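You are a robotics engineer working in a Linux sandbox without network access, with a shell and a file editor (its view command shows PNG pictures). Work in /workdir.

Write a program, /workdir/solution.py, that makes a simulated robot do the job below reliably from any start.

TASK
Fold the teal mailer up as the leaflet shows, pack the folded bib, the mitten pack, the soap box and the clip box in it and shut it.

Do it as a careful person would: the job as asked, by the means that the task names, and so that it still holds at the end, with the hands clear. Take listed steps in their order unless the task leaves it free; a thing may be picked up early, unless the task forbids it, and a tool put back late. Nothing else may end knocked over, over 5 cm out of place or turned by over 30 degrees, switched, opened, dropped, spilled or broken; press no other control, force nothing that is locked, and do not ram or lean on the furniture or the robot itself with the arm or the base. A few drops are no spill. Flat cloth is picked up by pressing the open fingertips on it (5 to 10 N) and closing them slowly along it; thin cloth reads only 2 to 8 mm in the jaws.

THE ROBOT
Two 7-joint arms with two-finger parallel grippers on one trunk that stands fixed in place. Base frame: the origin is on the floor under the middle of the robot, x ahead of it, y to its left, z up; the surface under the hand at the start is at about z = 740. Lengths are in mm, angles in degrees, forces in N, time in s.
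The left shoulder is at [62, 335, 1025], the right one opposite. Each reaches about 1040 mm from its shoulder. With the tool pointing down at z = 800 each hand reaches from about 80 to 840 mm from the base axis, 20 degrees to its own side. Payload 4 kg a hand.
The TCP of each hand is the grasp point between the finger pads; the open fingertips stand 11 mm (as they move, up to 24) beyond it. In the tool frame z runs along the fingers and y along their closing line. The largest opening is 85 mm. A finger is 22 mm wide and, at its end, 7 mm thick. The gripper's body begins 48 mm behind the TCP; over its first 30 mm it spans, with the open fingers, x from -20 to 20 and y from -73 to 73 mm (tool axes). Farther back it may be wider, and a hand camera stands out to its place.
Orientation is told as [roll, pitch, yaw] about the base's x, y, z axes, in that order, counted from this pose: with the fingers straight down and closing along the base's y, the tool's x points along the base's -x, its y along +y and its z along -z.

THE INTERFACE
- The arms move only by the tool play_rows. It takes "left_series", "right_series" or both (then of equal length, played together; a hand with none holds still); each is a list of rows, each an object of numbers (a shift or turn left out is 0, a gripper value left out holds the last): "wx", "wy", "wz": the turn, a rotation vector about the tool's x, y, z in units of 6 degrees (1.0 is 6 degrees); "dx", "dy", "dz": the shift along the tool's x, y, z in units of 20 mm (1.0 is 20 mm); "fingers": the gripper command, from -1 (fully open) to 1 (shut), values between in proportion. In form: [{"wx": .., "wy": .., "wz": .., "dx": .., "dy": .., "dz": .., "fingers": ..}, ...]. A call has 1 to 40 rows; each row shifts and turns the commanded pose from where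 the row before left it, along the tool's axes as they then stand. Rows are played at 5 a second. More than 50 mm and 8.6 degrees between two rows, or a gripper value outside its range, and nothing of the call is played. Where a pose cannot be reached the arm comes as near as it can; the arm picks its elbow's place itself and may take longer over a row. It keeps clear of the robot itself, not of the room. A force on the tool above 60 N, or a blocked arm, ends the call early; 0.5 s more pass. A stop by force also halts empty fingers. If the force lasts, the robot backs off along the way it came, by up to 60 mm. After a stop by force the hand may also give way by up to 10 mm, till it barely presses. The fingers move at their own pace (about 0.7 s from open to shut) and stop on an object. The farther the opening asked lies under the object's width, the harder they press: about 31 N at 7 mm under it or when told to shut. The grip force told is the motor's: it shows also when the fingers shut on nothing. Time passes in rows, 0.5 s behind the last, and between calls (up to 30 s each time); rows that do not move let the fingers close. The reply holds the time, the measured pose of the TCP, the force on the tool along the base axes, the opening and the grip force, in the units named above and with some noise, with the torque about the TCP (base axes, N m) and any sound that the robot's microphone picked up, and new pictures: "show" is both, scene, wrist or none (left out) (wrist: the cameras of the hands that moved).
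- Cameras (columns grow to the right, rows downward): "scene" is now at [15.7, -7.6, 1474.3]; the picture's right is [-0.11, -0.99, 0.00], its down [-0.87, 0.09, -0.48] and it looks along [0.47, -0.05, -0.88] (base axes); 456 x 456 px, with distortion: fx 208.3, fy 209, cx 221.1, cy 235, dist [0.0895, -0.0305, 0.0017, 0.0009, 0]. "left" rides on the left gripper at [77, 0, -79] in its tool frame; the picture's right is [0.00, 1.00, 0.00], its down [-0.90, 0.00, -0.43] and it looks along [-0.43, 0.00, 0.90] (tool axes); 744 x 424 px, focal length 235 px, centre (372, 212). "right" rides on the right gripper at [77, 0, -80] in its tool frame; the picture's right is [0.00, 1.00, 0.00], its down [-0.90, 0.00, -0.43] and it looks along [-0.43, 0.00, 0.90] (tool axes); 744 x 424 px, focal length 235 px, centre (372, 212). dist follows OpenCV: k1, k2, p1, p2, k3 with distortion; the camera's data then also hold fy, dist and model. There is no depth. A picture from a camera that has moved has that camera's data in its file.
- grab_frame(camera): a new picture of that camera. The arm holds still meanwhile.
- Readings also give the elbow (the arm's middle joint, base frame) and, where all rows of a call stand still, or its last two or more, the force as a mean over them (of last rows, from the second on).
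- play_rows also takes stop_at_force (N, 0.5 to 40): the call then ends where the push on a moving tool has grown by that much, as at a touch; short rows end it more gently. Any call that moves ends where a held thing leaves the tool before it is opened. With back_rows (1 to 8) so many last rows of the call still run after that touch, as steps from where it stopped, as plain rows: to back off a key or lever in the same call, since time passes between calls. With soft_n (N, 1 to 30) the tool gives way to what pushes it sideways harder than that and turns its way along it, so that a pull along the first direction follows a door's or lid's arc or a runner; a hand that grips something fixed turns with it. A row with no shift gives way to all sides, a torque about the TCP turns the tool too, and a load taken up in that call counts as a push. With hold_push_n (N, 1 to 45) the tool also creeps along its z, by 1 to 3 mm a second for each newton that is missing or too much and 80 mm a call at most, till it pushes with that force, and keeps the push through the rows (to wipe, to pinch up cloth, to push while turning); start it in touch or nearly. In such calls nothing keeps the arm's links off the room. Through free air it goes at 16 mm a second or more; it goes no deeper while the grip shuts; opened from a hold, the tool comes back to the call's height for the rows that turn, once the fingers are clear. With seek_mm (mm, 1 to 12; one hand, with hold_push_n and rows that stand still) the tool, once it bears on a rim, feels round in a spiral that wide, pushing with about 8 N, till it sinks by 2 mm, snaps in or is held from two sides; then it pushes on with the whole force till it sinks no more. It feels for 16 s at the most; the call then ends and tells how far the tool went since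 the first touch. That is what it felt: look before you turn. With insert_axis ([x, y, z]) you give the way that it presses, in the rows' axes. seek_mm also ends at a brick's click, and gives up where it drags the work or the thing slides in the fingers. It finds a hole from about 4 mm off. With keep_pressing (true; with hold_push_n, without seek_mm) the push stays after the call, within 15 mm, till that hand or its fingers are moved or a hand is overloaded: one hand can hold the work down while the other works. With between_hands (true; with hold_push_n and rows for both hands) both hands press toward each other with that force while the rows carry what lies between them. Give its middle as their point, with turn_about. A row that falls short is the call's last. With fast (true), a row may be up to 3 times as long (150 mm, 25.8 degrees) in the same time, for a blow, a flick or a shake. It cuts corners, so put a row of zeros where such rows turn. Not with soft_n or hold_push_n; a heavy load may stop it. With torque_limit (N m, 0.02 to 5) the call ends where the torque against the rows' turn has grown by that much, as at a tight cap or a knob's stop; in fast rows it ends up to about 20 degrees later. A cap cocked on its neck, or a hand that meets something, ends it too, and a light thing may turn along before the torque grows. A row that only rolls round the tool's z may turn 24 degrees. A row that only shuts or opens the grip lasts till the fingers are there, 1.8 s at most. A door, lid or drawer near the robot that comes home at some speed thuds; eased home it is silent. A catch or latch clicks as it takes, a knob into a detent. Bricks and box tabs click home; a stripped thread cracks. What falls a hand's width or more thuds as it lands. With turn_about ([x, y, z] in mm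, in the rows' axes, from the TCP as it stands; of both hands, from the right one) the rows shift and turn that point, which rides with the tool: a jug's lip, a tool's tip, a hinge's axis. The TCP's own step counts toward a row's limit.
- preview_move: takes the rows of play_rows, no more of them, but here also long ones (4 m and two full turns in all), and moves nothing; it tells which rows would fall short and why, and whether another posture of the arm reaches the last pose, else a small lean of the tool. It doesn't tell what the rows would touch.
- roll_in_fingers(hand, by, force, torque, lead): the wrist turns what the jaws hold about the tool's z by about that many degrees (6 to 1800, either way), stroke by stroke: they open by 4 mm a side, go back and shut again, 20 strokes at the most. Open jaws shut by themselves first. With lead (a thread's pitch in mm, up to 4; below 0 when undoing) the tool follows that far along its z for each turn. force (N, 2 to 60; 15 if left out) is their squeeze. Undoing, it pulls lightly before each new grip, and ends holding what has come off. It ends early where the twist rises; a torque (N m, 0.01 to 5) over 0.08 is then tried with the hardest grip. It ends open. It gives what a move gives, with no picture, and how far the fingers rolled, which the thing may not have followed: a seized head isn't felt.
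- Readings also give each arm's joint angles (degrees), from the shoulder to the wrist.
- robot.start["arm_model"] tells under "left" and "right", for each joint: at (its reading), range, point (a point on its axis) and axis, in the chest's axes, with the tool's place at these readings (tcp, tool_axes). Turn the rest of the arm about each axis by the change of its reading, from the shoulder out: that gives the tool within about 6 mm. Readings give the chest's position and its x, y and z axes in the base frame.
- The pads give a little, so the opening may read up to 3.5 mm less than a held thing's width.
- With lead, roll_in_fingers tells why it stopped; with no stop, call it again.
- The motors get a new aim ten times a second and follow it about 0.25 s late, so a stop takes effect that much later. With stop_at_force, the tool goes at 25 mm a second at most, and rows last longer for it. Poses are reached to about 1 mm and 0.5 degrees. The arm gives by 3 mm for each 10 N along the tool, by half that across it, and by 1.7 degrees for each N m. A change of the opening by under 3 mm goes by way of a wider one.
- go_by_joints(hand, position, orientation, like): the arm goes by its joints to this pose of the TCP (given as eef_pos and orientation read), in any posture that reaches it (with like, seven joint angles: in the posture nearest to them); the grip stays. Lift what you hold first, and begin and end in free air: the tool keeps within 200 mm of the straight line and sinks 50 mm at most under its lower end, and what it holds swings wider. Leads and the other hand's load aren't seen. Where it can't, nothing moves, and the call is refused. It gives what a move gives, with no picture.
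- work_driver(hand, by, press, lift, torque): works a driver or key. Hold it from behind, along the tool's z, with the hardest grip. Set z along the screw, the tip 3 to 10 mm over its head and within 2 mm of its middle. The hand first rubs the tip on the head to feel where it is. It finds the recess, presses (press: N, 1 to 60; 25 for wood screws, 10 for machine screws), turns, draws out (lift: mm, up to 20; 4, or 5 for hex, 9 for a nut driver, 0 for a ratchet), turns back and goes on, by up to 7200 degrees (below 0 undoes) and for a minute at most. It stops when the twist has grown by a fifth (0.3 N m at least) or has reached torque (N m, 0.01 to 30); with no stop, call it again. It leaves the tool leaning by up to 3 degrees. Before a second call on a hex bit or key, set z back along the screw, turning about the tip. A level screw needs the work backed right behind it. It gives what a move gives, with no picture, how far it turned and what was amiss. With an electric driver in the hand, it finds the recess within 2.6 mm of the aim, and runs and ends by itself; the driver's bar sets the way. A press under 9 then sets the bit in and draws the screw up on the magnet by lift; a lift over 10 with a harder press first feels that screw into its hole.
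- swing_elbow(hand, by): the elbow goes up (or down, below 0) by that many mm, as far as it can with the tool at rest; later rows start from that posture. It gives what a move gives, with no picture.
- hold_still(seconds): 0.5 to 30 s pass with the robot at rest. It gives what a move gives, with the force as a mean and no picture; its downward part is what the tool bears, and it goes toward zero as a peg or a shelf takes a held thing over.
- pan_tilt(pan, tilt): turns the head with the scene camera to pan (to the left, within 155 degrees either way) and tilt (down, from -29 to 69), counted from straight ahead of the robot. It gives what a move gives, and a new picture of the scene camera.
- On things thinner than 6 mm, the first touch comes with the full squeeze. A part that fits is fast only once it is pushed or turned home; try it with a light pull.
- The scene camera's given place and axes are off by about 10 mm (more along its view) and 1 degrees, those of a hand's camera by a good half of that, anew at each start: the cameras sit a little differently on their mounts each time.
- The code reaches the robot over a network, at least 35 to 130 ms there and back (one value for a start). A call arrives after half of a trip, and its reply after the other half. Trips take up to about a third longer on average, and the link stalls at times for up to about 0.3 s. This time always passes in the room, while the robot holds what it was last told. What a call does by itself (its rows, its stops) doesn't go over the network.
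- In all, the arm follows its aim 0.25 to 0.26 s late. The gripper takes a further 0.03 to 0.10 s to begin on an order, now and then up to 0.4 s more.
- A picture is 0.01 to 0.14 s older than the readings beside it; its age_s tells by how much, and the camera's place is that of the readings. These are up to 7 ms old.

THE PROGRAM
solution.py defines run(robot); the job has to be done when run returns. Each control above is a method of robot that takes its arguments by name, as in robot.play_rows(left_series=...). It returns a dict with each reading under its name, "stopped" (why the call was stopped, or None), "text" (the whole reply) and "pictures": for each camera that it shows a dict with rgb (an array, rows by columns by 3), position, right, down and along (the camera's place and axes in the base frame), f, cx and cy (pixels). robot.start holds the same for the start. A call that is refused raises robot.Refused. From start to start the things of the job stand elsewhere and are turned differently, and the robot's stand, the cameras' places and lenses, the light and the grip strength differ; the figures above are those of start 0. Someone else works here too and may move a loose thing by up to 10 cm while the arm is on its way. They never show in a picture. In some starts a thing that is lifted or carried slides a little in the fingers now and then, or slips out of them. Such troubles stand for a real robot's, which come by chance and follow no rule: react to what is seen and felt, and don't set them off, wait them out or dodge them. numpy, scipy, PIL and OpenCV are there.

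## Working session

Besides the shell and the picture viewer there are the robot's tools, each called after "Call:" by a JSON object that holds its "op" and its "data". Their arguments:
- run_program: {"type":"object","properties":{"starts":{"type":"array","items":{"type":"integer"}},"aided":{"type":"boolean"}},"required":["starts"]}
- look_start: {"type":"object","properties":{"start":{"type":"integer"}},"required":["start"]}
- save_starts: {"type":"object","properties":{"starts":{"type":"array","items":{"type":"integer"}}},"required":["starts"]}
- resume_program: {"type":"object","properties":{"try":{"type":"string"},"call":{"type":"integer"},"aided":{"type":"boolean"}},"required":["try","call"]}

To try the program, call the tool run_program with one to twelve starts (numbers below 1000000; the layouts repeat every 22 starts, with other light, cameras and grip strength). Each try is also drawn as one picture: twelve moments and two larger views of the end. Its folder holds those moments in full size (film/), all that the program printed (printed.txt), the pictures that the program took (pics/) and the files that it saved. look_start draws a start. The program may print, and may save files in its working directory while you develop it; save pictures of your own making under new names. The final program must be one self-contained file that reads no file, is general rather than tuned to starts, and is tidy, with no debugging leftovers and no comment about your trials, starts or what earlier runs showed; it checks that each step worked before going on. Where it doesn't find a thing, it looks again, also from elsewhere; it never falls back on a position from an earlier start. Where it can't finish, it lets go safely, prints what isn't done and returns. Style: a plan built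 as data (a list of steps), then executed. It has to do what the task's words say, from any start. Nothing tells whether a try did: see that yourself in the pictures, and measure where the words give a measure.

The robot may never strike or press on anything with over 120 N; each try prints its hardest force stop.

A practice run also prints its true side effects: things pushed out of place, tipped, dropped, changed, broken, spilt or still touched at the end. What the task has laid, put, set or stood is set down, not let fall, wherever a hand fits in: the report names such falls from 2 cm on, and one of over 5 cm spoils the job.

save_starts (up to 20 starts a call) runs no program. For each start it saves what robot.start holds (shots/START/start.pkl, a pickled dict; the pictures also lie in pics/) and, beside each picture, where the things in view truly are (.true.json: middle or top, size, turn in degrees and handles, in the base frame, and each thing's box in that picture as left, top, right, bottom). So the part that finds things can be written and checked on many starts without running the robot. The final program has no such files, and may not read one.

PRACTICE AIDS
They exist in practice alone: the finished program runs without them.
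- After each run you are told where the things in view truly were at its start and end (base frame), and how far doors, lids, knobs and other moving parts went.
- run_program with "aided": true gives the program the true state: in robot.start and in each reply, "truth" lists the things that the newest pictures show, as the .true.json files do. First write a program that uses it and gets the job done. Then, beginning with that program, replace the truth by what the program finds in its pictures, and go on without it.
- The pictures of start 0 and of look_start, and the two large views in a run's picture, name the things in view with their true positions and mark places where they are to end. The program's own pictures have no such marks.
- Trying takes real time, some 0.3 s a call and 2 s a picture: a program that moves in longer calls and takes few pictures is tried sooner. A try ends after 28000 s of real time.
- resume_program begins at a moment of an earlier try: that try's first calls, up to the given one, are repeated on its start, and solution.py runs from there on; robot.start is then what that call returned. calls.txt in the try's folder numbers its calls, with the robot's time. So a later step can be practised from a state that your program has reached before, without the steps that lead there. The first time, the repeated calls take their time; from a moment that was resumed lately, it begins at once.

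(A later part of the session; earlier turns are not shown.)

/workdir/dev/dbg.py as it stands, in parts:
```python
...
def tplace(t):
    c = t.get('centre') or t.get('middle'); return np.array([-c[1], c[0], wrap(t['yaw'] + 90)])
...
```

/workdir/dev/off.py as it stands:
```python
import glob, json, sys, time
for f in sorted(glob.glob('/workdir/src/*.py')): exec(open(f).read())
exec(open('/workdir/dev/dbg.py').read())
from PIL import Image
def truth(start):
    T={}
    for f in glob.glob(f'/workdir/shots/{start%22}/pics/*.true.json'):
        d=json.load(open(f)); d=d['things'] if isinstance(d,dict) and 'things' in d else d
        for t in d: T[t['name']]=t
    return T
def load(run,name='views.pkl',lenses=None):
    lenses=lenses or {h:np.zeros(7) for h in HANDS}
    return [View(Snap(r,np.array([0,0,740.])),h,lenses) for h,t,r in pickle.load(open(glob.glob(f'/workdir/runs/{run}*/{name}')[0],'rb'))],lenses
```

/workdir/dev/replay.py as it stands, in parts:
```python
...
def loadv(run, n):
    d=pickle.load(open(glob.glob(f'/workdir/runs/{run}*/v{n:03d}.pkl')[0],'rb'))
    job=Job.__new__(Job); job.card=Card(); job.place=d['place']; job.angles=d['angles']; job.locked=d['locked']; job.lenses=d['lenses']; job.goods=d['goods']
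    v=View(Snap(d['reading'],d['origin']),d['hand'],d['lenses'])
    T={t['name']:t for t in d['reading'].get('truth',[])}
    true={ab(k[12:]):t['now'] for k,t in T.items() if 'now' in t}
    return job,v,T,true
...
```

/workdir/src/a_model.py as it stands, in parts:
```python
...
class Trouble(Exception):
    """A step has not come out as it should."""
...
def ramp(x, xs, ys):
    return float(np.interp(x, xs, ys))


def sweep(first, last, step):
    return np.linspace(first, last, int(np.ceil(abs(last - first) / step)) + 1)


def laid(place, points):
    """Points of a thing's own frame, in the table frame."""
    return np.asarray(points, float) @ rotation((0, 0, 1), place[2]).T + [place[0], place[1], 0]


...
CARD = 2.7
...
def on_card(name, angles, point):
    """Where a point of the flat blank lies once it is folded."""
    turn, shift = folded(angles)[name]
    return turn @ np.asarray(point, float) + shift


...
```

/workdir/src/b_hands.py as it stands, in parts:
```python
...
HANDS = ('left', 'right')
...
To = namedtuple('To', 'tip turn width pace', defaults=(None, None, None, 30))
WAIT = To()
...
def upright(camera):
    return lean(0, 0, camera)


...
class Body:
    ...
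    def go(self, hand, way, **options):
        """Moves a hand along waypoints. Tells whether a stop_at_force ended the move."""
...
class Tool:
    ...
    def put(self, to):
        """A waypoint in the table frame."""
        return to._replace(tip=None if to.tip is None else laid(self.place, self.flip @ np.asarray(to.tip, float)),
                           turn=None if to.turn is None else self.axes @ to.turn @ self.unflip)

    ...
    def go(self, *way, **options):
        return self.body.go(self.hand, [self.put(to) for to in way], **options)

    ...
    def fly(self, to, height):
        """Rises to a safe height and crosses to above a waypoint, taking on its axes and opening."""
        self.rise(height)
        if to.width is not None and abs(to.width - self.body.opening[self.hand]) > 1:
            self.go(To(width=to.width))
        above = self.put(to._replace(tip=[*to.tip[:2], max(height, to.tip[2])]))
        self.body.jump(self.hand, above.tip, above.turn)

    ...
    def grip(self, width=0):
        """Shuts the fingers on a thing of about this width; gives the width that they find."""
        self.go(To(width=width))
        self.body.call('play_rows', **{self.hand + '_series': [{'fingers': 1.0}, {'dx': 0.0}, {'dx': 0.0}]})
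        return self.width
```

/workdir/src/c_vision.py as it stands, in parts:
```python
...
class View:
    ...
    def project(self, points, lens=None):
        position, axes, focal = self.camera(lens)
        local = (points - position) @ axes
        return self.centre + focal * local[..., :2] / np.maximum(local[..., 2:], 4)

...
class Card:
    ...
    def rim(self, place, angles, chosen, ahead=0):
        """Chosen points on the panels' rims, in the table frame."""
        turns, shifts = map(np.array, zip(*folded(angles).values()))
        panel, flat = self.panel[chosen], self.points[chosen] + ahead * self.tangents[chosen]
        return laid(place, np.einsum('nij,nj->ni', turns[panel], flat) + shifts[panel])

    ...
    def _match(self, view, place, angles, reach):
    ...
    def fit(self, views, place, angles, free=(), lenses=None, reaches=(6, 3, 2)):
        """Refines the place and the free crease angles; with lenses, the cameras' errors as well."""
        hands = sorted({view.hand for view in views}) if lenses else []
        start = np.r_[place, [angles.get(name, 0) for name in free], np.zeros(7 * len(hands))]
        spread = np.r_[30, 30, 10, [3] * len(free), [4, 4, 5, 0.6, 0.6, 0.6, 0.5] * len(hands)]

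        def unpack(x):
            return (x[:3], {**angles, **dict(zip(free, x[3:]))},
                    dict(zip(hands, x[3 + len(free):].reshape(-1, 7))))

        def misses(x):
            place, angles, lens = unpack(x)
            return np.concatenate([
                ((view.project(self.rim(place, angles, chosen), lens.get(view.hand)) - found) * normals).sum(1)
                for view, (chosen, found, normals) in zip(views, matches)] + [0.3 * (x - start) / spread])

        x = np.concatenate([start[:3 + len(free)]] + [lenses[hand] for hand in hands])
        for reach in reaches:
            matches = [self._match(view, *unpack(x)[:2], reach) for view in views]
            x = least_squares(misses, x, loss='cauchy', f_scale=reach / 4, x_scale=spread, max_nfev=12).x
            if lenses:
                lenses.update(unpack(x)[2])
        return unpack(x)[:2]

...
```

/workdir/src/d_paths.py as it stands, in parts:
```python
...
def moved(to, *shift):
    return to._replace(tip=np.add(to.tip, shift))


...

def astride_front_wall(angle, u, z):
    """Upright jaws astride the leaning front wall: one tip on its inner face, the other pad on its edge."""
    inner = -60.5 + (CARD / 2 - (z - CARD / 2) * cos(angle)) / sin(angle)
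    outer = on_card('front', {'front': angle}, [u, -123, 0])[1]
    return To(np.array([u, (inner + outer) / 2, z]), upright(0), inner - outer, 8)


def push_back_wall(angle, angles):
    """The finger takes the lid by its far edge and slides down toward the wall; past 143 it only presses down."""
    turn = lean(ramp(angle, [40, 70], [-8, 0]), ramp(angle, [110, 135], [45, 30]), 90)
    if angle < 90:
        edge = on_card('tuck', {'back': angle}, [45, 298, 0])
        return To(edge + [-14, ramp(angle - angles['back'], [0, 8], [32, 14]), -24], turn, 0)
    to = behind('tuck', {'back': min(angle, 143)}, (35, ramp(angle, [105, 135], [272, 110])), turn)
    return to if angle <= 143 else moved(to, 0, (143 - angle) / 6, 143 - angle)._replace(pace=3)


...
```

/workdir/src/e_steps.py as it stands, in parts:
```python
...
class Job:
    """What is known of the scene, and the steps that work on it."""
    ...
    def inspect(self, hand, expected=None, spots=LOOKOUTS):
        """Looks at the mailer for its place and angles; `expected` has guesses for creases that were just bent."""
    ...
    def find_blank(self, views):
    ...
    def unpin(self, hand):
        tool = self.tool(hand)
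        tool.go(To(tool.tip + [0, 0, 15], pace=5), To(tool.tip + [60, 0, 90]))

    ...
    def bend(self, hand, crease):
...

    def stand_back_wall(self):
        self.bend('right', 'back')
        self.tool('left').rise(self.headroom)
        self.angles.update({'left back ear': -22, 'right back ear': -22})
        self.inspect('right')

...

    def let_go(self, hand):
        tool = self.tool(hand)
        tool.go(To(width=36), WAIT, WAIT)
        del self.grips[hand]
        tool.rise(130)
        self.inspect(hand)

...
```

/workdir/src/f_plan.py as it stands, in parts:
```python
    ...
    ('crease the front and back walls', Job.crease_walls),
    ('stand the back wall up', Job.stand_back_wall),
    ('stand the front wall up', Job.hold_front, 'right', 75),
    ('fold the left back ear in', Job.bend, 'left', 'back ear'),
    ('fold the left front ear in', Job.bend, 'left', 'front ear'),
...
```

```bash
cd /workdir; sed -n '/^STEP 5/,$p' runs/057_start1/log.txt | cut -c1-190 | grep -E "FIT|STEP|^1[67]"; echo; sed -n '/^STEP 2/,$p' runs/057_start12/log.txt | cut -c1-170 | grep -E "FIT|STEP|^21[0-9]"
```

```text
STEP 5 stand the back wall up call 98 real 543s
   108 FIT True sup 0.86/454 [-17.8 512.   -0.5] err[-0.8  0.   0.5] t0 Fr=55/55 Ba=93/92 LBE=0/-25 (5.2s)
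   111 FIT True sup 0.95/572 [-18.  511.7  -0.4] err[-1.  -0.3  0.6] t0 Fr=55 Ba=93 RBE=-27/-25 LBE=25/-25 (4.1s)
STEP 6 stand the front wall up call 110 real 670s
STEP 7 fold the left back ear in call 117 real 691s
   128 FIT True sup 0.97/520 [-19.  510.7  -0.7] err[-0.  -0.3  0.3] t0 Fr=91/90 Ba=78/78 RBE=-24/-24 LBE=89 (2.1s)
STEP 8 fold the left front ear in call 127 real 778s
   138 FIT True sup 0.89/623 [-19.1 511.3  -0.8] err[-0.1 -0.7  0.2] t0 Fr=91/90 Ba=78/78 RBE=-188/-24 LFE=94/91 LBE=90 (2.9s)
STEP 9 pass the front wall to the left hand call 137 real 843s
   149 FIT True sup 0.87/503 [-20.5 511.4  -0.7] err[-0.5  0.4  0.3] t0 Fr=90/90 Ba=79/78 RBE=-189 LFE=94/91 LBE=90/88 (1.8s)
STEP 10 fold the right back ear in call 148 real 902s
   160 FIT True sup 0.68/583 [-20.1 511.1  -0.7] err[-0.1  0.1  0.3] t0 Fr=90/90 Ba=43/15 RBE=-10 LFE=94/91 LBE=97/87 (5.0s)
161 635s play r tip[170.   37.6 289.1] F[-0.4 -0.2 -0.7] w0.0 j7 144 oF[0.1 0.4 2.6] 
162 638s go_b r tip[198.5 117.2 212.1] F[-0.9  0.2 -0.6] w0.0 j7 110 oF[-0.1 -0.1  2.3] 
163 647s play r tip[106.9  55.1  56.3] F[0.1 0.1 0.5] w0.0 j7 148 oF[-0.9 -1.4  3.5] 
164 650s play r tip[59.3 78.2 37.4] F[-0.3  0.9 -0.7] w0.0 j7 141 oF[ 0.5 -0.5  2. ] 
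166 685s play r tip[136.2  33.6 142.5] F[-0.   0.4  0.3] w0.0 j7 134 oF[ 0.3 -0.6  2. ] 
167 686s play r tip[134.2  32.7 214.4] F[-1.   0.3  0.7] w0.0 j7 135 oF[-0.4  0.   1.7] 
168 688s play r tip[136.2  33.4 213. ] F[-0.3  0.4 -0.3] w85.3 j7 135 oF[-0.4  0.5  2.4] 
169 693s go_b r tip[170.   36.7 289.9] F[-0.1  0.6 -0.6] w85.3 j7 145 oF[ 0.9 -0.3  1.8] 
   170 FIT True sup 0.95/630 [-20.7 510.8  -0.6] err[-0.7 -0.2  0.4] t0 Fr=90/90 Ba=14/14 RBE=-7 LFE=94/91 LBE=88/87 (3.3s)
171 698s play r tip[172.3  37.6 289.7] F[-0.1 -1.  -0.2] w0.0 j7 145 oF[-0.1 -0.3  2.4] 
172 701s go_b r tip[199.6 107.6 149.6] F[-0.6 -0.6  0.1] w0.0 j7 115 oF[ 0.2 -0.9  3. ] 
173 704s play r tip[170.6 111.5   8.8] F[ 0.4 -0.1  3.3] w0.0 j7 121 oF[-0.  -0.9  1.6] stops so far: 1, the hardest at 65 N | stopped in row 9 (right hand): the force on the tool passed its

STEP 2 slide the blank to the table edge call 37 real 348s
   46 FIT True sup 0.99/679 [-80.3 501.5 -50.8] err[-3.3  4.5  0.2] t0  (2.6s)
   53 FIT True sup 0.99/673 [  3.6 455.8 -47.1] err[-2.4  3.8 -0.1] t0  (2.5s)
   60 FIT True sup 0.98/452 [  0.5 449.6 -21.8] err[-6.5 -2.4  0.2] t0  (2.1s)
   67 FIT True sup 0.99/446 [  0.5 443.   -1.5] err[-5.5 -4.  -0.5] t0  (1.0s)
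   76 FIT True sup 0.95/770 [  5.2 469.5  -2. ] err[0.2 4.5 0. ] t0  (2.4s)
   83 FIT True sup 0.95/775 [ -1.4 457.8  -2.5] err[-0.4  3.8 -0.5] t0  (1.7s)
STEP 3 calibrate the hand cameras call 82 real 458s
   85 FIT True sup 0.96/859 [ -2.  458.1  -2.4] err[-1.   4.1 -0.4] t0  (1.0s)
STEP 4 crease the front and back walls call 104 real 530s
   111 FIT True sup 0.98/769 [ -0.4 459.7  -2.2] err[-1.4 -1.3 -0.2] t0  (0.8s)
   118 FIT True sup 0.97/778 [ -0.6 460.2  -2.3] err[-1.6 -0.8 -0.3] t0  (0.6s)
   140 FIT True sup 0.97/644 [  2.6 510.   -0.5] err[-0.4 -1.   0.5] t0 Fr=49/49 Ba=37/37 (9.0s)
STEP 5 stand the back wall up call 139 real 657s
   149 FIT True sup 0.85/461 [  3.1 509.3  -0.8] err[ 0.1 -0.7  0.2] t0 Fr=49/49 Ba=93/92 LBE=0/-25 (3.4s)
   152 FIT True sup 0.96/620 [  2.9 509.6  -0.8] err[-0.1 -0.4  0.2] t0 Fr=49 Ba=93 RBE=-29/-25 LBE=-23/-25 (1.9s)
STEP 6 stand the front wall up call 151 real 785s
   163 FIT False sup 0.13/620 [  2.9 509.6  -0.8] err[  2.9 -25.4  -3.8] t0 Fr=49 Ba=93 RBE=-29/-25 LBE=-23/-25 (3.6s)
   163 FIT True sup 0.95/550 [ -1.5 533.6   2.6] err[-1.5 -1.4 -0.4] t0 Fr=50 Ba=88 RBE=-28/-25 LBE=-23/-25 (2.5s)
   174 FIT True sup 0.90/553 [ -3.9 557.4   5.3] err[-0.9 -0.6  0.3] t0 Fr=50 Ba=86 RBE=52/-25 LBE=-23/-25 (3.2s)
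STEP 7 fold the left back ear in call 180 real 883s
   191 FIT True sup 0.96/475 [ -3.8 563.4   5.5] err[-0.8 -0.6  0.5] t0 Fr=88/88 Ba=79/78 RBE=56/-26 LBE=88 (3.9s)
STEP 8 fold the left front ear in call 190 real 956s
   201 FIT True sup 0.97/524 [ -2.8 563.3   4.9] err[ 0.2 -0.7 -0.1] t0 Fr=89/88 Ba=79/78 RBE=65/-26 LFE=94/91 LBE=87 (3.0s)
STEP 9 pass the front wall to the left hand call 200 real 1019s
210 780s play r tip[ 71.5 -67.  283.8] F[ 0.4  0.3 -0.3] w84.7 j7 -126 oF[-0.6  0.2  0.5] 
211 795s go_b r tip[169.9  37.  290.1] F[ 0.1 -0.2 -0.2] w84.7 j7 154 oF[ 0.4 -0.7  1.4] 
   212 FIT True sup 0.88/492 [ -3.2 563.7   4.6] err[-0.2 -0.3 -0.4] t0 Fr=90/89 Ba=81/81 RBE=64 LFE=94/91 LBE=87/85 (1.8s)
STEP 10 fold the right back ear in call 211 real 1075s
213 798s play r tip[170.5  37.3 290.4] F[ 0.4 -0.1 -0.5] w0.0 j7 155 oF[ 0.7 -0.2  1. ] 
```

```bash
cd /workdir; for s in 8 9; do cat runs/057_start$s/log.txt | cut -c1-150 | grep -vE "^[0-9] "; done; for s in 2 13; do grep -E "GOOD|STEP" runs/057_start$s/log.txt | head -16| cut -c1-150; done
```

```text
STEP 0 find the mailer and the goods call 0 real 0s
   8 GOOD folded bib [-494.9  817.5  143.9] 0.71 err[-138.9  314.5   -0.1]
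   8 GOOD mitten pack [386.  666.  112.9] 0.00 err[ 617.  -143.   -82.1]
   8 GOOD soap box [255.2 913.2 176. ] 0.46 err[-140.8  314.2   -0. ]
   8 GOOD clip box [184.4 811.2 143.5] 0.78 err[-139.6  313.2    0.5]
10 45s go_b r tip[ 545.4 -445.9  290.6] F[-0.1  0.2 -0.1] w85.1 j7 155 oF[-0.3  0.3  0.1] 
13 49s go_b l tip[ 104.1 -253.   240.1] F[-0.3 -0.8 -0.8] w85.3 j7 93 oF[ 0.7 -0.3  0. ] 
14 54s go_b r tip[ 299.1 -279.5  239.5] F[-0.   0.8 -0.5] w85.1 j7 92 oF[ 0.1 -0.1  0.1] 
TROUBLE the mailer, the table edge or one of the goods is not to be found
STEP 0 find the mailer and the goods call 0 real 0s
   8 GOOD folded bib [-404.9  905.6  171. ] 0.69 err[ -4.9 252.6  -1. ]
   8 GOOD mitten pack None 0.00 err
   8 GOOD soap box [206.2 808.6  35.1] 0.43 err[ -6.8 253.6   0.1]
   8 GOOD clip box [-114.1  662.5  100.2] 0.01 err[-298.1  -95.5   18.2]
10 48s go_b r tip[ 472.9 -442.   290.6] F[ 0.5  0.2 -0.2] w85.2 j7 155 oF[-0.3  1.1 -0.1] 
13 52s go_b l tip[ 129.8 -131.6  239.8] F[-0.7  0.7 -0.4] w85.2 j7 92 oF[ 0.2 -0.3 -0.4] 
14 56s go_b r tip[ 261.7 -232.5  240.1] F[ 0.   0.1 -0.7] w85.2 j7 92 oF[-0.1 -0.2 -0.2] 
   16 GOOD folded bib [-402.2  895.9  171.3] 0.69 err[ -2.2 242.9  -0.7]
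   16 GOOD mitten pack [-595.4  836.2   62.6] 0.55 err[-228.4   77.2   -0.4]
   16 GOOD soap box [208.8 798.8  35.4] 0.43 err[ -4.2 243.8   0.4]
   16 GOOD clip box [410.5 843.3  82.1] 0.73 err[226.5  85.3   0.1]
STEP 1 set aside goods that lie in the way call 14 real 445s
TROUBLE go_by_joints was refused: it found no way there; nothing moved
STEP 0 find the mailer and the goods call 0 real 0s
   8 GOOD folded bib [-509.   775.4  107.7] 0.67 err[-197.    -4.6    0.7]
   8 GOOD mitten pack [-638.5  749.   129.7] 0.60 err[-194.5   -4.     0.7]
   8 GOOD soap box [ 38.  780.3 165. ] 0.38 err[-194.    -0.7    0. ]
   8 GOOD clip box [ -9.8 682.9  40.6] 0.80 err[-193.8   -1.1   -0.4]
STEP 1 set aside goods that lie in the way call 6 real 206s
   13 GOOD soap box [ -8.4 824.6  89.8] 0.09 err[-240.4   43.6  -75.2]
   23 GOOD soap box [ 37.7 779.9 165. ] 0.39 err[-194.3   -1.1   -0. ]
   28 GOOD soap box [-17.4 834.8 105.9] 0.09 err[-249.4   53.8  -59.1]
   38 GOOD soap box [ 37.9 780.  164.5] 0.39 err[-194.1   -1.    -0.5]
   43 GOOD soap box [-19.4 847.1 104.7] 0.09 err[-251.4   66.1  -60.3]
   53 GOOD soap box [ 37.8 780.  164.6] 0.40 err[-194.2   -1.    -0.4]
   58 GOOD soap box [-19.1 837.8 105.5] 0.09 err[-251.1   56.8  -59.5]
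   68 GOOD soap box [ 37.6 780.7 165. ] 0.38 err[-194.4   -0.3    0. ]
   73 GOOD soap box [-19.1 857.5 119.8] 0.09 err[-251.1   76.5  -45.2]
   83 GOOD soap box [ 37.8 782.8 165.3] 0.38 err[-194.2    1.8    0.3]
STEP 0 find the mailer and the goods call 0 real 1s
   8 GOOD folded bib [-87.8 518.3  88.2] 0.70 err[239.2   7.3   0.2]
   8 GOOD mitten pack [-64.1 698.2  56.4] 0.72 err[237.9   8.2   0.4]
   8 GOOD soap box [616.3 565.5  20.3] 0.42 err[238.3  10.5  -0.7]
   8 GOOD clip box [404.1 743.4 165.3] 0.79 err[239.1   9.4   0.3]
STEP 1 set aside goods that lie in the way call 6 real 258s
   13 GOOD folded bib None 0.00 err
   23 GOOD folded bib [-87.4 517.6  88.8] 0.70 err[239.6   6.6   0.8]
   28 GOOD folded bib None 0.00 err
   38 GOOD folded bib [-87.5 519.   89.1] 0.70 err[239.5   8.    1.1]
   43 GOOD folded bib None 0.00 err
   53 GOOD folded bib [-87.5 519.   88.5] 0.71 err[239.5   8.    0.5]
   58 GOOD folded bib None 0.00 err
   68 GOOD folded bib [-87.8 519.4  89.9] 0.72 err[239.2   8.4   1.9]
   73 GOOD folded bib [-47.4 419.4 134.5] 0.00 err[279.6 -91.6  46.5]
   83 GOOD folded bib [-87.6 519.3  89.3] 0.71 err[239.4   8.3   1.3]
```

```bash
cd /workdir; sed -n '/^STEP 4/,/^STEP 7/p' runs/057_start12/log.txt | cut -c1-120 | sed -n '14,34p;46,80p'; grep -h -A1 "STEP 5" runs/057_start*/log.txt >/dev/null; for s in 0 1 4 5 6 10 11; do grep -B1 "^STEP 5 " runs/057_start$s/log.txt | head -1 | cut -c1-120; done; sed -n '/^STEP 6/,/^STEP 7/p' runs/057_start5/log.txt | cut -c1-120
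```

```text
117 339s go_b r tip[168.1  43.5 290. ] F[ 0.7 -0.7 -0.4] w85.1 j7 145 oF[ 0.8 -6.1 16.8] 
   118 FIT True sup 0.97/778 [ -0.6 460.2  -2.3] err[-1.6 -0.8 -0.3] t0  (0.6s)
119 341s play r tip[168.3  43.  289.9] F[-0.4  0.9  0.2] w50.1 j7 145 oF[ 1.2 -6.5 17. ] 
120 350s go_b r tip[  80.1 -109.5  150.4] F[ 0.3 -0.8  0.1] w50.1 j7 -28 oF[ 2.1 -5.8 17.4] 
121 359s play r tip[ 80.5 -13.6 151.8] F[ 0.2 -2.3  0.2] w50.4 j7 -14 oF[ 1.1 -2.2 17.9] 
122 360s play r tip[ 80.4 -20.1 140.8] F[-0.6 -0.5  0.2] w3.2 j7 -18 oF[ 0.8 -2.3 17.6] 
123 365s play r tip[ 80.4 -20.1 140.8] F[-1.9 -2.   0. ] w3.2 j7 -17 oF[ 0.5 -2.9 16.6] 
124 367s play r tip[ 80.4 -20.1 140.8] F[-2.3 -1.   1. ] w3.2 j7 -17 oF[ 0.2 -2.1 16.8] 
125 369s play r tip[ 79.1  85.3 162.3] F[-1.2 -4.   6.1] w4.0 j7 46 oF[ 0.1 -2.  17. ] 
126 372s play r tip[ 81.2 -25.1 131.5] F[ 2.1 -4.1  7.8] w7.0 j7 30 oF[ 0.2 -2.  18.6] 
127 373s play l tip[ 91.2  98.1 109.6] F[0.2 0.1 0.6] w85.0 j7 -28 oF[-0.6 -1.4  5.3] 
128 375s play l tip[300.2  54.4 200.9] F[-0.2 -0.1 -0.3] w85.0 j7 -10 oF[-0.3 -1.4  4.2] 
129 377s play r tip[ 80.2 -60.6  53.6] F[0.4 0.6 1.3] w8.0 j7 20 oF[ 0.5 -0.   0.5] 
130 384s play r tip[ 79.7 -79.9  37.4] F[-0.5  0.4  0.2] w2.9 j7 -54 oF[ 0.6  0.6 -0.1] 
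131 390s go_b l tip[232.4   0.4 150.4] F[0.2 0.7 0.2] w85.0 j7 -117 oF[-0.  -0.2  0.7] 
132 392s play l tip[203.2  -0.8  52.7] F[-0.6  0.7 -0.3] w85.0 j7 -123 oF[-0.4 -0.7  0.4] 
133 392s play l tip[203.9   0.3  16. ] F[-1.2 -0.1  0.5] w85.0 j7 -126 oF[-0.5 -0.3  0.9] 
134 395s play l tip[203.2  -0.3   2.9] F[-0.9 -0.6  1.2] w85.0 j7 -126 oF[ 0.5 -0.4 -0.3] stopped in row 10 (left hand):
135 397s play l tip[203.3  -0.1   2.5] F[ 1.4 -5.7 21.4] w85.8 j7 -126 oF[ 0.1  0.8 -0.2] 
136 399s play r tip[  80.  -112.6   99. ] F[-0.2 -0.2  0.3] w40.1 j7 -25 oF[ 2.4 -5.4 21. ] 
137 401s play r tip[  80.6 -112.3  149.9] F[-0.4 -0.6  0. ] w40.1 j7 -7 oF[ 2.2 -5.6 21.1] 
150 517s play l tip[207.3  -1.  278. ] F[ 1.2  0.2 -0.4] w85.2 j7 -116 oF[-0.1  0.2 -0.2] 
151 519s go_b r tip[170.4  36.8 289.5] F[-0.6 -0.7  0.1] w85.2 j7 147 oF[-0.8 -0.2 -0.6] 
   152 FIT True sup 0.96/620 [  2.9 509.6  -0.8] err[-0.1 -0.4  0.2] t0 Fr=49 Ba=93 RBE=-29/-25 LBE=-23/-25 (1.9s)
STEP 6 stand the front wall up call 151 real 785s
153 522s play r tip[170.5  36.5 290.3] F[-0.3 -0.3  0.1] w51.0 j7 147 oF[ 0.3 -0.4  0. ] 
154 537s go_b r tip[ 75.2 -91.6 288.4] F[ 0.4 -0.2  0.9] w51.0 j7 -136 oF[0.4 0.3 1. ] 
155 540s play r tip[ 73.9 -93.5  27.6] F[-0.9 -0.  -0.1] w51.0 j7 -149 oF[1.1 0.9 0. ] 
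156 543s play r tip[ 73.3 -55.6  38. ] F[ 1.6  2.1 18.3] w6.8 j7 -145 oF[0.5 0.2 0.4] 
157 544s play r tip[ 73.3 -55.7  38. ] F[ 2.9  3.  17.7] w6.8 j7 -145 oF[ 0.4 -0.   0.1] 
158 545s play r tip[ 73.3 -55.7  38. ] F[ 2.3  1.7 17.3] w6.8 j7 -145 oF[0.  0.4 0.2] 
159 548s play r tip[ 74.4 -61.8  27.8] F[ 0.2  0.1 -0.1] w36.6 j7 -144 oF[-0.1 -0.9  0.8] 
160 550s play r tip[ 74.1 -62.3 290. ] F[-0.5 -0.8  0.3] w36.6 j7 -134 oF[ 0.1 -0.4 -0.4] 
161 551s play r tip[ 74.  -61.8 288.9] F[ 0.1  0.3 -0.3] w85.6 j7 -134 oF[0.2 0.1 0.5] 
162 566s go_b r tip[169.7  37.2 290.5] F[0.5 0.2 0.2] w85.6 j7 147 oF[-0.2  0.1  0.6] 
   163 FIT False sup 0.13/620 [  2.9 509.6  -0.8] err[  2.9 -25.4  -3.8] t0 Fr=49 Ba=93 RBE=-29/-25 LBE=-23/-25 (3.6s)
   163 FIT True sup 0.95/550 [ -1.5 533.6   2.6] err[-1.5 -1.4 -0.4] t0 Fr=50 Ba=88 RBE=-28/-25 LBE=-23/-25 (2.5s)
164 573s play r tip[175.4   2.9 289.9] F[ 0.7  0.1 -0.2] w51.5 j7 147 oF[0.3 0.4 0. ] 
165 588s go_b r tip[ 75.2 -91.6 288.6] F[ 0.6 -0.2 -0.3] w51.5 j7 -131 oF[-0.1  0.4 -0.1] 
166 591s play r tip[ 73.8 -92.6  27.9] F[-0.3 -0.2  0.6] w51.5 j7 -142 oF[0.6 0.7 0.5] 
167 594s play r tip[ 73.7 -56.5  37.9] F[ 1.5  0.8 15.4] w7.7 j7 -140 oF[-0.5  0.5 -0.9] 
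168 599s play r tip[ 73.6 -56.3  37.9] F[ 0.9  1.1 16.7] w7.2 j7 -140 oF[ 0.6  0.8 -0.8] 
169 601s play r tip[ 73.6 -56.3  37.9] F[-0.1  1.  17.9] w7.2 j7 -140 oF[-0.6  0.2 -0.2] 
170 603s play r tip[ 74.5 -61.1  28.1] F[-1.1 -0.2  0.5] w35.9 j7 -139 oF[-0.2 -0.   0.9] 
171 605s play r tip[ 74.7 -60.9 289.8] F[-0.7 -1.4 -0.4] w35.9 j7 -130 oF[-0.3 -0.8 -0.3] 
172 606s play r tip[ 74.  -60.7 289.4] F[ 0.9 -0.3 -0.2] w84.7 j7 -130 oF[-0.6 -0.4  0.3] 
173 621s go_b r tip[170.2  37.4 290. ] F[ 0.   0.2 -0.5] w84.7 j7 150 oF[-0.8 -0.7  0.5] 
   174 FIT True sup 0.90/553 [ -3.9 557.4   5.3] err[-0.9 -0.6  0.3] t0 Fr=50 Ba=86 RBE=52/-25 LBE=-23/-25 (3.2s)
175 625s play r tip[171.9   5.1 290.3] F[-0.2  0.3  0.3] w51.4 j7 151 oF[-0.6  0.1 -0.2] 
176 640s go_b r tip[ 75.1 -91.1 288.5] F[-0.7  0.5  0. ] w51.4 j7 -127 oF[-0.7 -0.8  0.1] 
177 643s play r tip[ 73.2 -92.2  27.3] F[-0.1 -0.3 -0.2] w51.4 j7 -136 oF[ 0.6 -0.3 -1. ] 
178 646s play r tip[ 72.9 -54.3  36.8] F[ 0.1  3.6 13.2] w3.0 j7 -133 oF[-0.9 -0.1  0. ] 
179 647s play r tip[ 72.9 -54.4  36.8] F[ 0.4  4.4 13. ] w2.9 j7 -133 oF[ 0.7 -0.3  1. ] 
180 648s play r tip[ 72.9 -54.4  36.8] F[ 0.3  4.1 12.6] w2.9 j7 -133 oF[ 0.7 -0.6 -0.3] 
STEP 7 fold the left back ear in call 180 real 883s
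   108 FIT True sup 0.97/661 [ 26.  510.8  -0.2] err[-1.  -0.2 -0.2] t0 Fr=55/55 Ba=36/36 (6.8s)
   99 FIT True sup 0.95/682 [-18.4 512.5   0. ] err[-0.4 -0.5  0. ] t0 Fr=56/55 Ba=37/37 (8.3s)
   93 FIT True sup 0.95/687 [  4.1 512.3  -0.1] err[-0.9 -0.7 -0.1] t0 Fr=55/55 Ba=36/36 (8.0s)
   106 FIT True sup 0.97/633 [  4.6 508.4   0.2] err[-0.4 -0.6  0.2] t0 Fr=56/55 Ba=36/37 (7.0s)
   126 FIT True sup 0.97/659 [  3.  511.5   0.1] err[-0.  -0.5  0.1] t0 Fr=55/54 Ba=36/36 (7.3s)
   103 FIT True sup 0.97/638 [ 43.9 507.5  -0. ] err[-0.1 -0.5 -0. ] t0 Fr=56/55 Ba=37/37 (7.8s)
   144 FIT True sup 0.98/634 [-18.  509.1  -0.2] err[ 0.  -0.9 -0.2] t0 Fr=53/52 Ba=37/37 (9.9s)
STEP 6 stand the front wall up call 117 real 684s
119 428s play r tip[169.7  37.1 290. ] F[-0.   0.1  0.3] w49.6 j7 147 oF[ 1.   1.  -0.6] 
120 443s go_b r tip[ 75.3 -86.9 288.8] F[0.4 0.3 0. ] w49.6 j7 -135 oF[-0.7 -0.3  0. ] 
121 446s play r tip[ 75.  -88.5  28.1] F[ 0.1 -0.2  0.7] w49.6 j7 -148 oF[-0.1  0.6  1.2] 
122 449s play r tip[ 74.3 -60.6  33.6] F[ 0.6 -2.9 12.6] w2.7 j7 -145 oF[-0.  -0.2 -0.2] 
123 450s play r tip[ 74.3 -60.5  33.6] F[ 0.6 -2.6 13. ] w2.7 j7 -145 oF[-0.7 -0.3 -0.1] 
124 451s play r tip[ 74.3 -60.5  33.6] F[ 0.2 -2.8 12.3] w2.7 j7 -145 oF[-0.3  0.5  0.5] 
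STEP 7 fold the left back ear in call 124 real 701s
```

```bash
cd /workdir; cat > dev/sub.py <<'E'
def sub(f,a,b,n=1):
    s=open(f).read(); assert s.count(a)>=1,(f,a); open(f,'w').write(s.replace(a,b) if n==0 else s.replace(a,b,n))
def between(f,a,b,new):
    s=open(f).read(); i=s.index(a); j=s.index(b,i+1); open(f,'w').write(s[:i]+new+s[j:])
A,B,V,D,E,F=['/workdir/src/'+n+'.py' for n in 'a_model b_hands c_vision d_paths e_steps f_plan'.split()]
E
python - <<'X'
exec(open('/workdir/dev/sub.py').read())
between(V,"        def misses(x):","            if lenses:\n",'''        def misses(x, scale):
            """Pixel misses, with the large ones played down, and the pull toward the starting values."""
            place, angles, lens = unpack(x)
            pixels = np.concatenate([
                ((view.project(self.rim(place, angles, chosen), lens.get(view.hand)) - found) * normals).sum(1)
                for view, (chosen, found, normals) in zip(views, matches)])
            return np.r_[np.sign(pixels) * scale * np.sqrt(np.log1p((pixels / scale) ** 2)), 0.3 * (x - start) / spread]

        x = np.concatenate([start[:3 + len(free)]] + [lenses[hand] for hand in hands])
        for reach in reaches:
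            matches = [self._match(view, *unpack(x)[:2], reach) for view in views]
            x = least_squares(misses, x, args=(reach / 4,), x_scale=spread, max_nfev=12).x
''')
between(D,"def astride_front_wall","def push_back_wall",'''def astride_front_wall(angle, u, width):
    """Upright jaws astride the front wall, the outer pad bearing on its edge."""
    edge = on_card('front', {'front': angle}, [u, -123, 0])
    return To(edge + [0, width / 2, -26], upright(0), width, 8)


''')
between(E,"    def stand_back_wall","    def let_go",'''    def stand_walls(self):
        """Stands the back wall up, and leaves the right hand holding the front wall."""
        self.bend('right', 'back')
        self.angles.update({'left back ear': -22, 'right back ear': -22})
        self.hold_front('right', 75)
        self.unpin('left')

    def hold_front(self, hand, u):
        """Grips the front wall and holds it upright."""
        for _ in range(3):
            tool, angle = self.tool(hand), min(self.angles['front'], 90)
            width = ramp(angle, [45, 85], [62, 34])
            start = moved(astride_front_wall(angle, u, width), 0, -15, 0)._replace(pace=20)
            tool.fly(start, self.headroom)
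            tool.go(moved(start, 0, 0, 50)._replace(pace=30), start)
            if angle < 85:
                tool.go(*(astride_front_wall(step, u, 40) for step in sweep(angle, 90, 7)),
                        astride_front_wall(90, u, 20), WAIT)
            held = astride_front_wall(90, u, CARD)
            tool.go(held._replace(width=None) if angle >= 85 else held, WAIT)
            if 1.5 < tool.grip() < 5:
                self.grips[hand], self.angles['front'] = tool.put(held), 90
                return
            tool.go(To(width=36), WAIT, WAIT)
            self.inspect(hand, {'front': angle})
        raise Trouble('the front wall is not to be gripped')

''')
sub(F,'''    ('stand the back wall up', Job.stand_back_wall),
    ('stand the front wall up', Job.hold_front, 'right', 75),
''','''    ('stand the back and front walls up', Job.stand_walls),
''')
X
cat > /tmp/a.py <<'E'
exec(open('/workdir/dev/replay.py').read())
for s in (2,8,9,13,0,1,4,5,6,10,11,12):
    run=f'057_start{s}'; ns=sorted(int(f[-7:-4]) for f in glob.glob(f'/workdir/runs/{run}/v*.pkl'))[:4]
    L={h:np.zeros(7) for h in HANDS}; views=[]
    for n in ns:
        job,v,T,true=loadv(run,n); v.lenses=L; views.append(v)
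    job.lenses=L; t0=time.time(); ok=job.find_blank(views)
    print(s,ok,job.place-tplace(truth(s)['teal mailer']),job.edge,L['left'],L['right'],round(time.time()-t0))
E
python /tmp/a.py
```

```text
2 True [-8.2 -6.2  0.4] [-119.2  362.8    0. ] [ 7.1 -5.3  0.  -0.5  0.1  0.2 -2.7] [ 5.9  6.7  4.6  0.  -0.4  0.4 -2.8] 16
8 True [-5.5  4.  -0.1] [ 19.5 424.    0. ] [ 4.8  2.6  8.7  0.7  0.2 -0.6 -0.6] [ 3.3  5.  -6.9 -0.3  0.2  0.3 -0.3] 16
9 True [-6.4  4.3  0.4] [-108.4  424.3    0. ] [ 0.5  6.4 -7.1  0.1  0.3 -0.5 -1.4] [-2.2  5.9 -8.5  0.1 -0.1 -0.4  0.7] 16
13 True [5.9 8.4 0. ] [ 21.9 328.4   0. ] [-8.3  0.3 -4.  -0.5  0.  -0.7 -0.2] [-8.4  5.3 -0.5 -0.7  0.9  0.5  0.9] 15
0 True [ 0.4  2.4 -0.2] [ 63.4 422.4   0. ] [ -2.    1.2 -14.4  -0.    0.4  -0.3   0.2] [ 1.7  5.4 -0.4  0.  -0.2  0.4 -1. ] 15
1 True [ 4.9 -0.2  0.5] [ 14.9 419.8   0. ] [ 1.   1.3 -8.5 -0.3 -0.1  0.4 -0.8] [-3.8  0.9  8.7 -0.  -0.7 -0.2 -0.6] 15
4 True [-4.3  0.8 -0.3] [ -8.3 371.8   0. ] [ 2.5 -1.3  4.7  0.4 -0.1 -0.1 -0.6] [ 2.  -0.8  8.   0.1 -0.7  0.1 -1.5] 15
5 True [-3.7  3.   0.2] [-48.7 372.    0. ] [ 1.8  0.5  0.9  0.2 -0.1  0.2 -0.8] [-5.5  3.5 -0.1 -0.1 -0.2 -0.2 -1.2] 14
6 True [-2.   3.  -0.3] [-93. 373.   0.] [ 1.8  2.8 -5.  -0.5 -0.5 -0.2  0.5] [-2.4  1.5  0.   0.2 -0.2 -0.3  0.1] 15
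10 True [ 6.9  4.1 -0.1] [ 27.9 423.1   0. ] [ 1.3  6.1 -8.9  0.4  0.2  0.1 -1.2] [-2.4  1.6  4.4 -0.3  0.8  0.1 -0.6] 14
11 True [-0.7 -4.2 -0.3] [  5.3 415.8   0. ] [-4.3 -0.   0.9 -0.2  0.  -0.1 -0.7] [-0.7  3.5 -0.5  0.1 -0.4 -0.1 -1. ] 15
12 True [-2.8  4.3  0.1] [-206.8  375.3    0. ] [  1.6   1.9 -11.8  -0.1   0.3   0.2  -0.7] [ 1.3  5.2  1.1 -0.2 -0.4  0.2 -0.6] 15
```

```bash
cd /workdir; python - <<'E'
import pickle,numpy as np
from PIL import Image
a=Image.open('runs/057_start10/film.png'); print(a.size)
w,h=a.size; a.crop((0,int(h*0.55),w,h)).save('/tmp/a.png')
E
grep -h "turned to\|front wall" runs/057_start5/printed.txt | head -3
```

```text
(1280, 1000)
```

View /tmp/a.png

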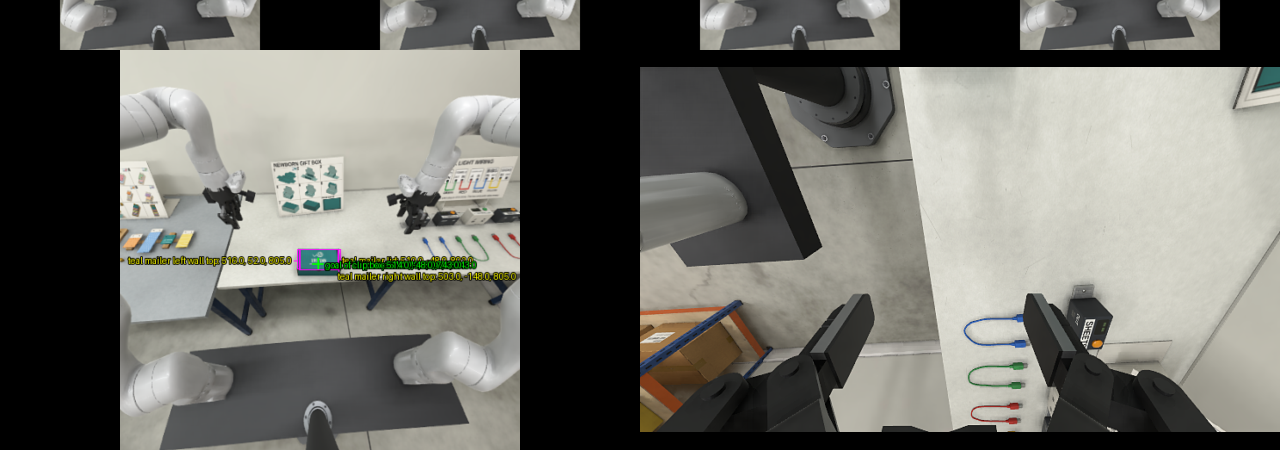

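```bash
cd /workdir; cat > /tmp/a.py <<'E'
exec(open('/workdir/dev/replay.py').read())
ims=[]
for run,n in (('057_start10',451),('057_start5',454)):
    job,v,T,true=loadv(run,n); print(true)
    p=v.project(laid(job.place,[0,0,50])).astype(int); im=np.clip(v.rgb*190,0,255).astype(np.uint8)
    ims.append(cv2.resize(im[max(0,p[1]-90):p[1]+90,p[0]-120:p[0]+120],(720,540),interpolation=cv2.INTER_CUBIC))
Image.fromarray(np.hstack(ims)).save('/tmp/a.png')
E
python /tmp/a.py
```

```text
{'left top': 89.2, 'left outer': 89.6, 'left front ear': 89.6, 'left wing': 94.6, 'left inner': 90.1, 'left back ear': 89.5, 'lid': 91.0, 'tuck': 88.5, 'front': 84.4, 'back': 91.2}
{'left top': 91.9, 'left outer': 89.6, 'left wing': 93.1, 'left front ear': 89.7, 'left inner': 87.4, 'left back ear': 89.5, 'lid': 91.0, 'tuck': 88.6, 'front': 88.0, 'back': 91.2}
```

View /tmp/a.png

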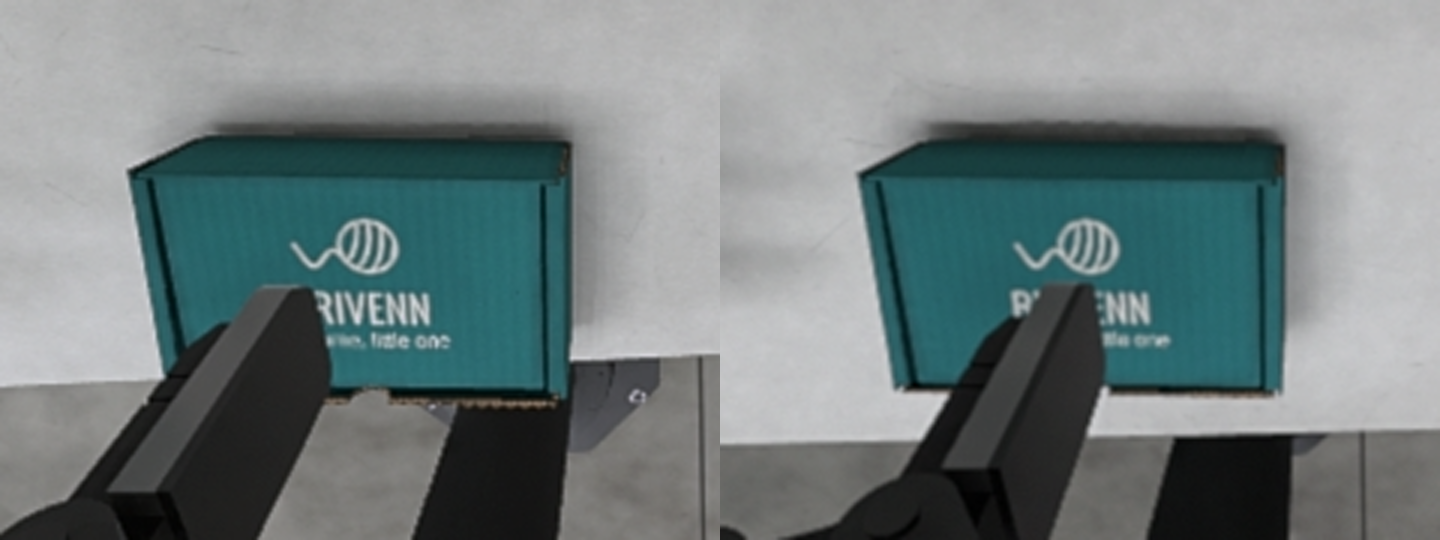

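```bash
cd /workdir; for s in 0 4 5 6 10 11; do echo == $s; sed -n '/^STEP 1 /,/^STEP 23/p' runs/057_start$s/log.txt | grep -E "GOOD|STEP (2|19|2[0-2]) |False" | sed 's/ real.*//; s/\[[^]]*\] //' | cut -c1-70 | tr -s ' ' | tr '\n' ';' | sed 's/STEP/\nSTEP/g; s/ GOOD//g'; echo; done
```

```text
== 0
 13 folded bib 0.71 err[ 2.4 1.2 -0.2];
STEP 2 slide the blank to the table edge call 22;
STEP 19 pack the folded bib call 262; 268 folded bib 0.56 err[ 4.8 -0.7 -0.1]; 284 folded bib 0.55 err[-0.6 -0.7 0. ]; 301 folded bib 0.47 err[-0.3 -0.8 0. ];
STEP 20 pack the mitten pack call 305; 308 mitten pack 0.55 err[ 2.9 -4.7 0.3]; 324 mitten pack 0.58 err[-0.9 -1.4 0.2]; 340 mitten pack 0.55 err[-0.8 -2.7 -0.7];
STEP 21 pack the soap box call 344; 347 soap box 0.34 err[0.5 0.8 0.8]; 363 soap box 0.72 err[-0.5 -0.9 0.6];
STEP 22 pack the clip box call 364; 367 clip box 0.61 err[-2.7 -1.5 -0.4]; 383 clip box 0.80 err[-0.7 -0.8 -0.1];
== 4

STEP 2 slide the blank to the table edge call 7;
STEP 19 pack the folded bib call 247; 252 folded bib 0.45 err[-0.1 -2.8 0.3]; 265 folded bib 0.59 err[ 4.8 -0.6 0. ]; 281 folded bib 0.55 err[ 0.4 -1.8 0.4]; 298 folded bib 0.50 err[ 0.2 -2.3 0.2];
STEP 20 pack the mitten pack call 302; 305 mitten pack 0.52 err[ 0.7 1.2 -0.4]; 321 mitten pack 0.63 err[-0.2 -1.3 0. ]; 337 mitten pack 0.56 err[-1.3 -1.1 0.3];
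STEP 21 pack the soap box call 341; 344 soap box 0.31 err[-2.7 0.7 0.5]; 360 soap box 0.65 err[-1.2 0. -0. ];
STEP 22 pack the clip box call 361; 364 clip box 0.61 err[-2.2 -0.6 0.2]; 380 clip box 0.78 err[-0.6 -0.8 0.8];
== 5
 13 clip box 0.73 err[1.9 1.4 1.2];
STEP 2 slide the blank to the table edge call 22;
STEP 19 pack the folded bib call 260; 266 folded bib 0.61 err[-3.8 -3.1 0.5]; 282 folded bib 0.43 err[ 0. -2.3 0.3]; 299 folded bib 0.41 err[ 1. -3.2 1.4];
STEP 20 pack the mitten pack call 303; 306 mitten pack 0.49 err[3.7 2.4 0.3]; 322 mitten pack 0.54 err[ 0.6 -0.7 0.3]; 338 mitten pack 0.56 err[-0.8 -1.2 -0.8];
STEP 21 pack the soap box call 342; 345 soap box 0.28 err[ 2. -0.6 -0.8]; 361 soap box 0.65 err[-0.5 -0.2 -0.5];
STEP 22 pack the clip box call 362; 365 clip box 0.61 err[-3.2 -0.8 -0. ]; 381 clip box 0.78 err[-0.2 -0.9 0.6];
== 6
 13 soap box 0.36 err[ 1. -1.1 0.9]; 28 clip box 0.54 err[-3.9 0.2 -0. ];
STEP 2 slide the blank to the table edge call 37;
STEP 19 pack the folded bib call 280; 286 folded bib 0.56 err[-0.8 0.3 -0.1]; 302 folded bib 0.50 err[ 0.5 -0.6 -0.1]; 319 folded bib 0.48 err[ 1.1 -1.1 0.4];
STEP 20 pack the mitten pack call 323; 326 mitten pack 0.56 err[ 3. 2.7 -0.3]; 342 mitten pack 0.47 err[ 0.2 -2.1 -0.1]; 358 mitten pack 0.49 err[ 0.2 -1.3 0.1];
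STEP 21 pack the soap box call 362; 365 soap box 0.35 err[-1.9 -0.8 0.8]; 375 soap box 0.29 err[-2.1 0.2 1. ]; 379 soap box 0.32 err[-2.3 0. 1. ]; 391 soap box 0.29 err[-1.4 0.2 -0. ]; 396 soap box 0.33 err[-1.5 -0.7 -0.2]; 408 soap box 0.09 err[-209.4 21.1 -22.8]; 417 soap box 0.51 err[-0.9 0.2 0.3]; 422 soap box 0.27 err[-2.3 -1.7 2. ]; 433 soap box 0.26 err[-0.4 -1.6 0. ]; 449 soap box 0.73 err[-1.1 0.4 1.1];
STEP 22 pack the clip box call 450; 453 clip box 0.65 err[-1.7 0.9 1.1]; 469 clip box 0.79 err[ 0.8 -0.4 0.7];
== 10

STEP 2 slide the blank to the table edge call 6;
STEP 19 pack the folded bib call 257; 263 folded bib 0.61 err[1.8 2.9 0.1]; 279 folded bib 0.48 err[-0.1 -1.6 0.1]; 296 folded bib 0.38 err[-0.1 -1.1 0.3];
STEP 20 pack the mitten pack call 300; 303 mitten pack 0.63 err[1.8 2.5 0.4]; 319 mitten pack 0.55 err[-0.3 -1.4 0.1]; 335 mitten pack 0.54 err[-0.4 -3. -0.4];
STEP 21 pack the soap box call 339; 342 soap box 0.24 err[-0.1 -1.1 -0.9]; 358 soap box 0.70 err[ 1.1 -0.7 -0.3];
STEP 22 pack the clip box call 359; 362 clip box 0.65 err[-0.6 1. -0.4]; 378 clip box 0.82 err[-0.6 -0.8 -0.1];
== 11
 13 folded bib 0.64 err[4.6 4.1 0.1]; 18 folded bib 0.63 err[4.4 4.2 0.5];
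STEP 2 slide the blank to the table edge call 27;
STEP 19 pack the folded bib call 298; 303 folded bib 0.53 err[ 7. -0.6 0.5]; 319 folded bib 0.47 err[ 0.6 -2. -0.1]; 336 folded bib 0.36 err[ 0.6 -2.5 0.8];
STEP 20 pack the mitten pack call 340; 343 mitten pack 0.52 err[ 2.6 -1.4 -1.2]; 359 mitten pack 0.58 err[ 0.2 -2.8 -0.8]; 375 mitten pack 0.51 err[-0.7 -2.4 -0.4];
STEP 21 pack the soap box call 379; 382 soap box 0.35 err[-1.1 1.5 -0.6]; 398 soap box 0.70 err[-0.4 -0.6 0.1];
STEP 22 pack the clip box call 399; 402 clip box 0.65 err[-2.5 -0.8 -0.2]; 418 clip box 0.79 err[-0.3 -0.7 0.4];
```

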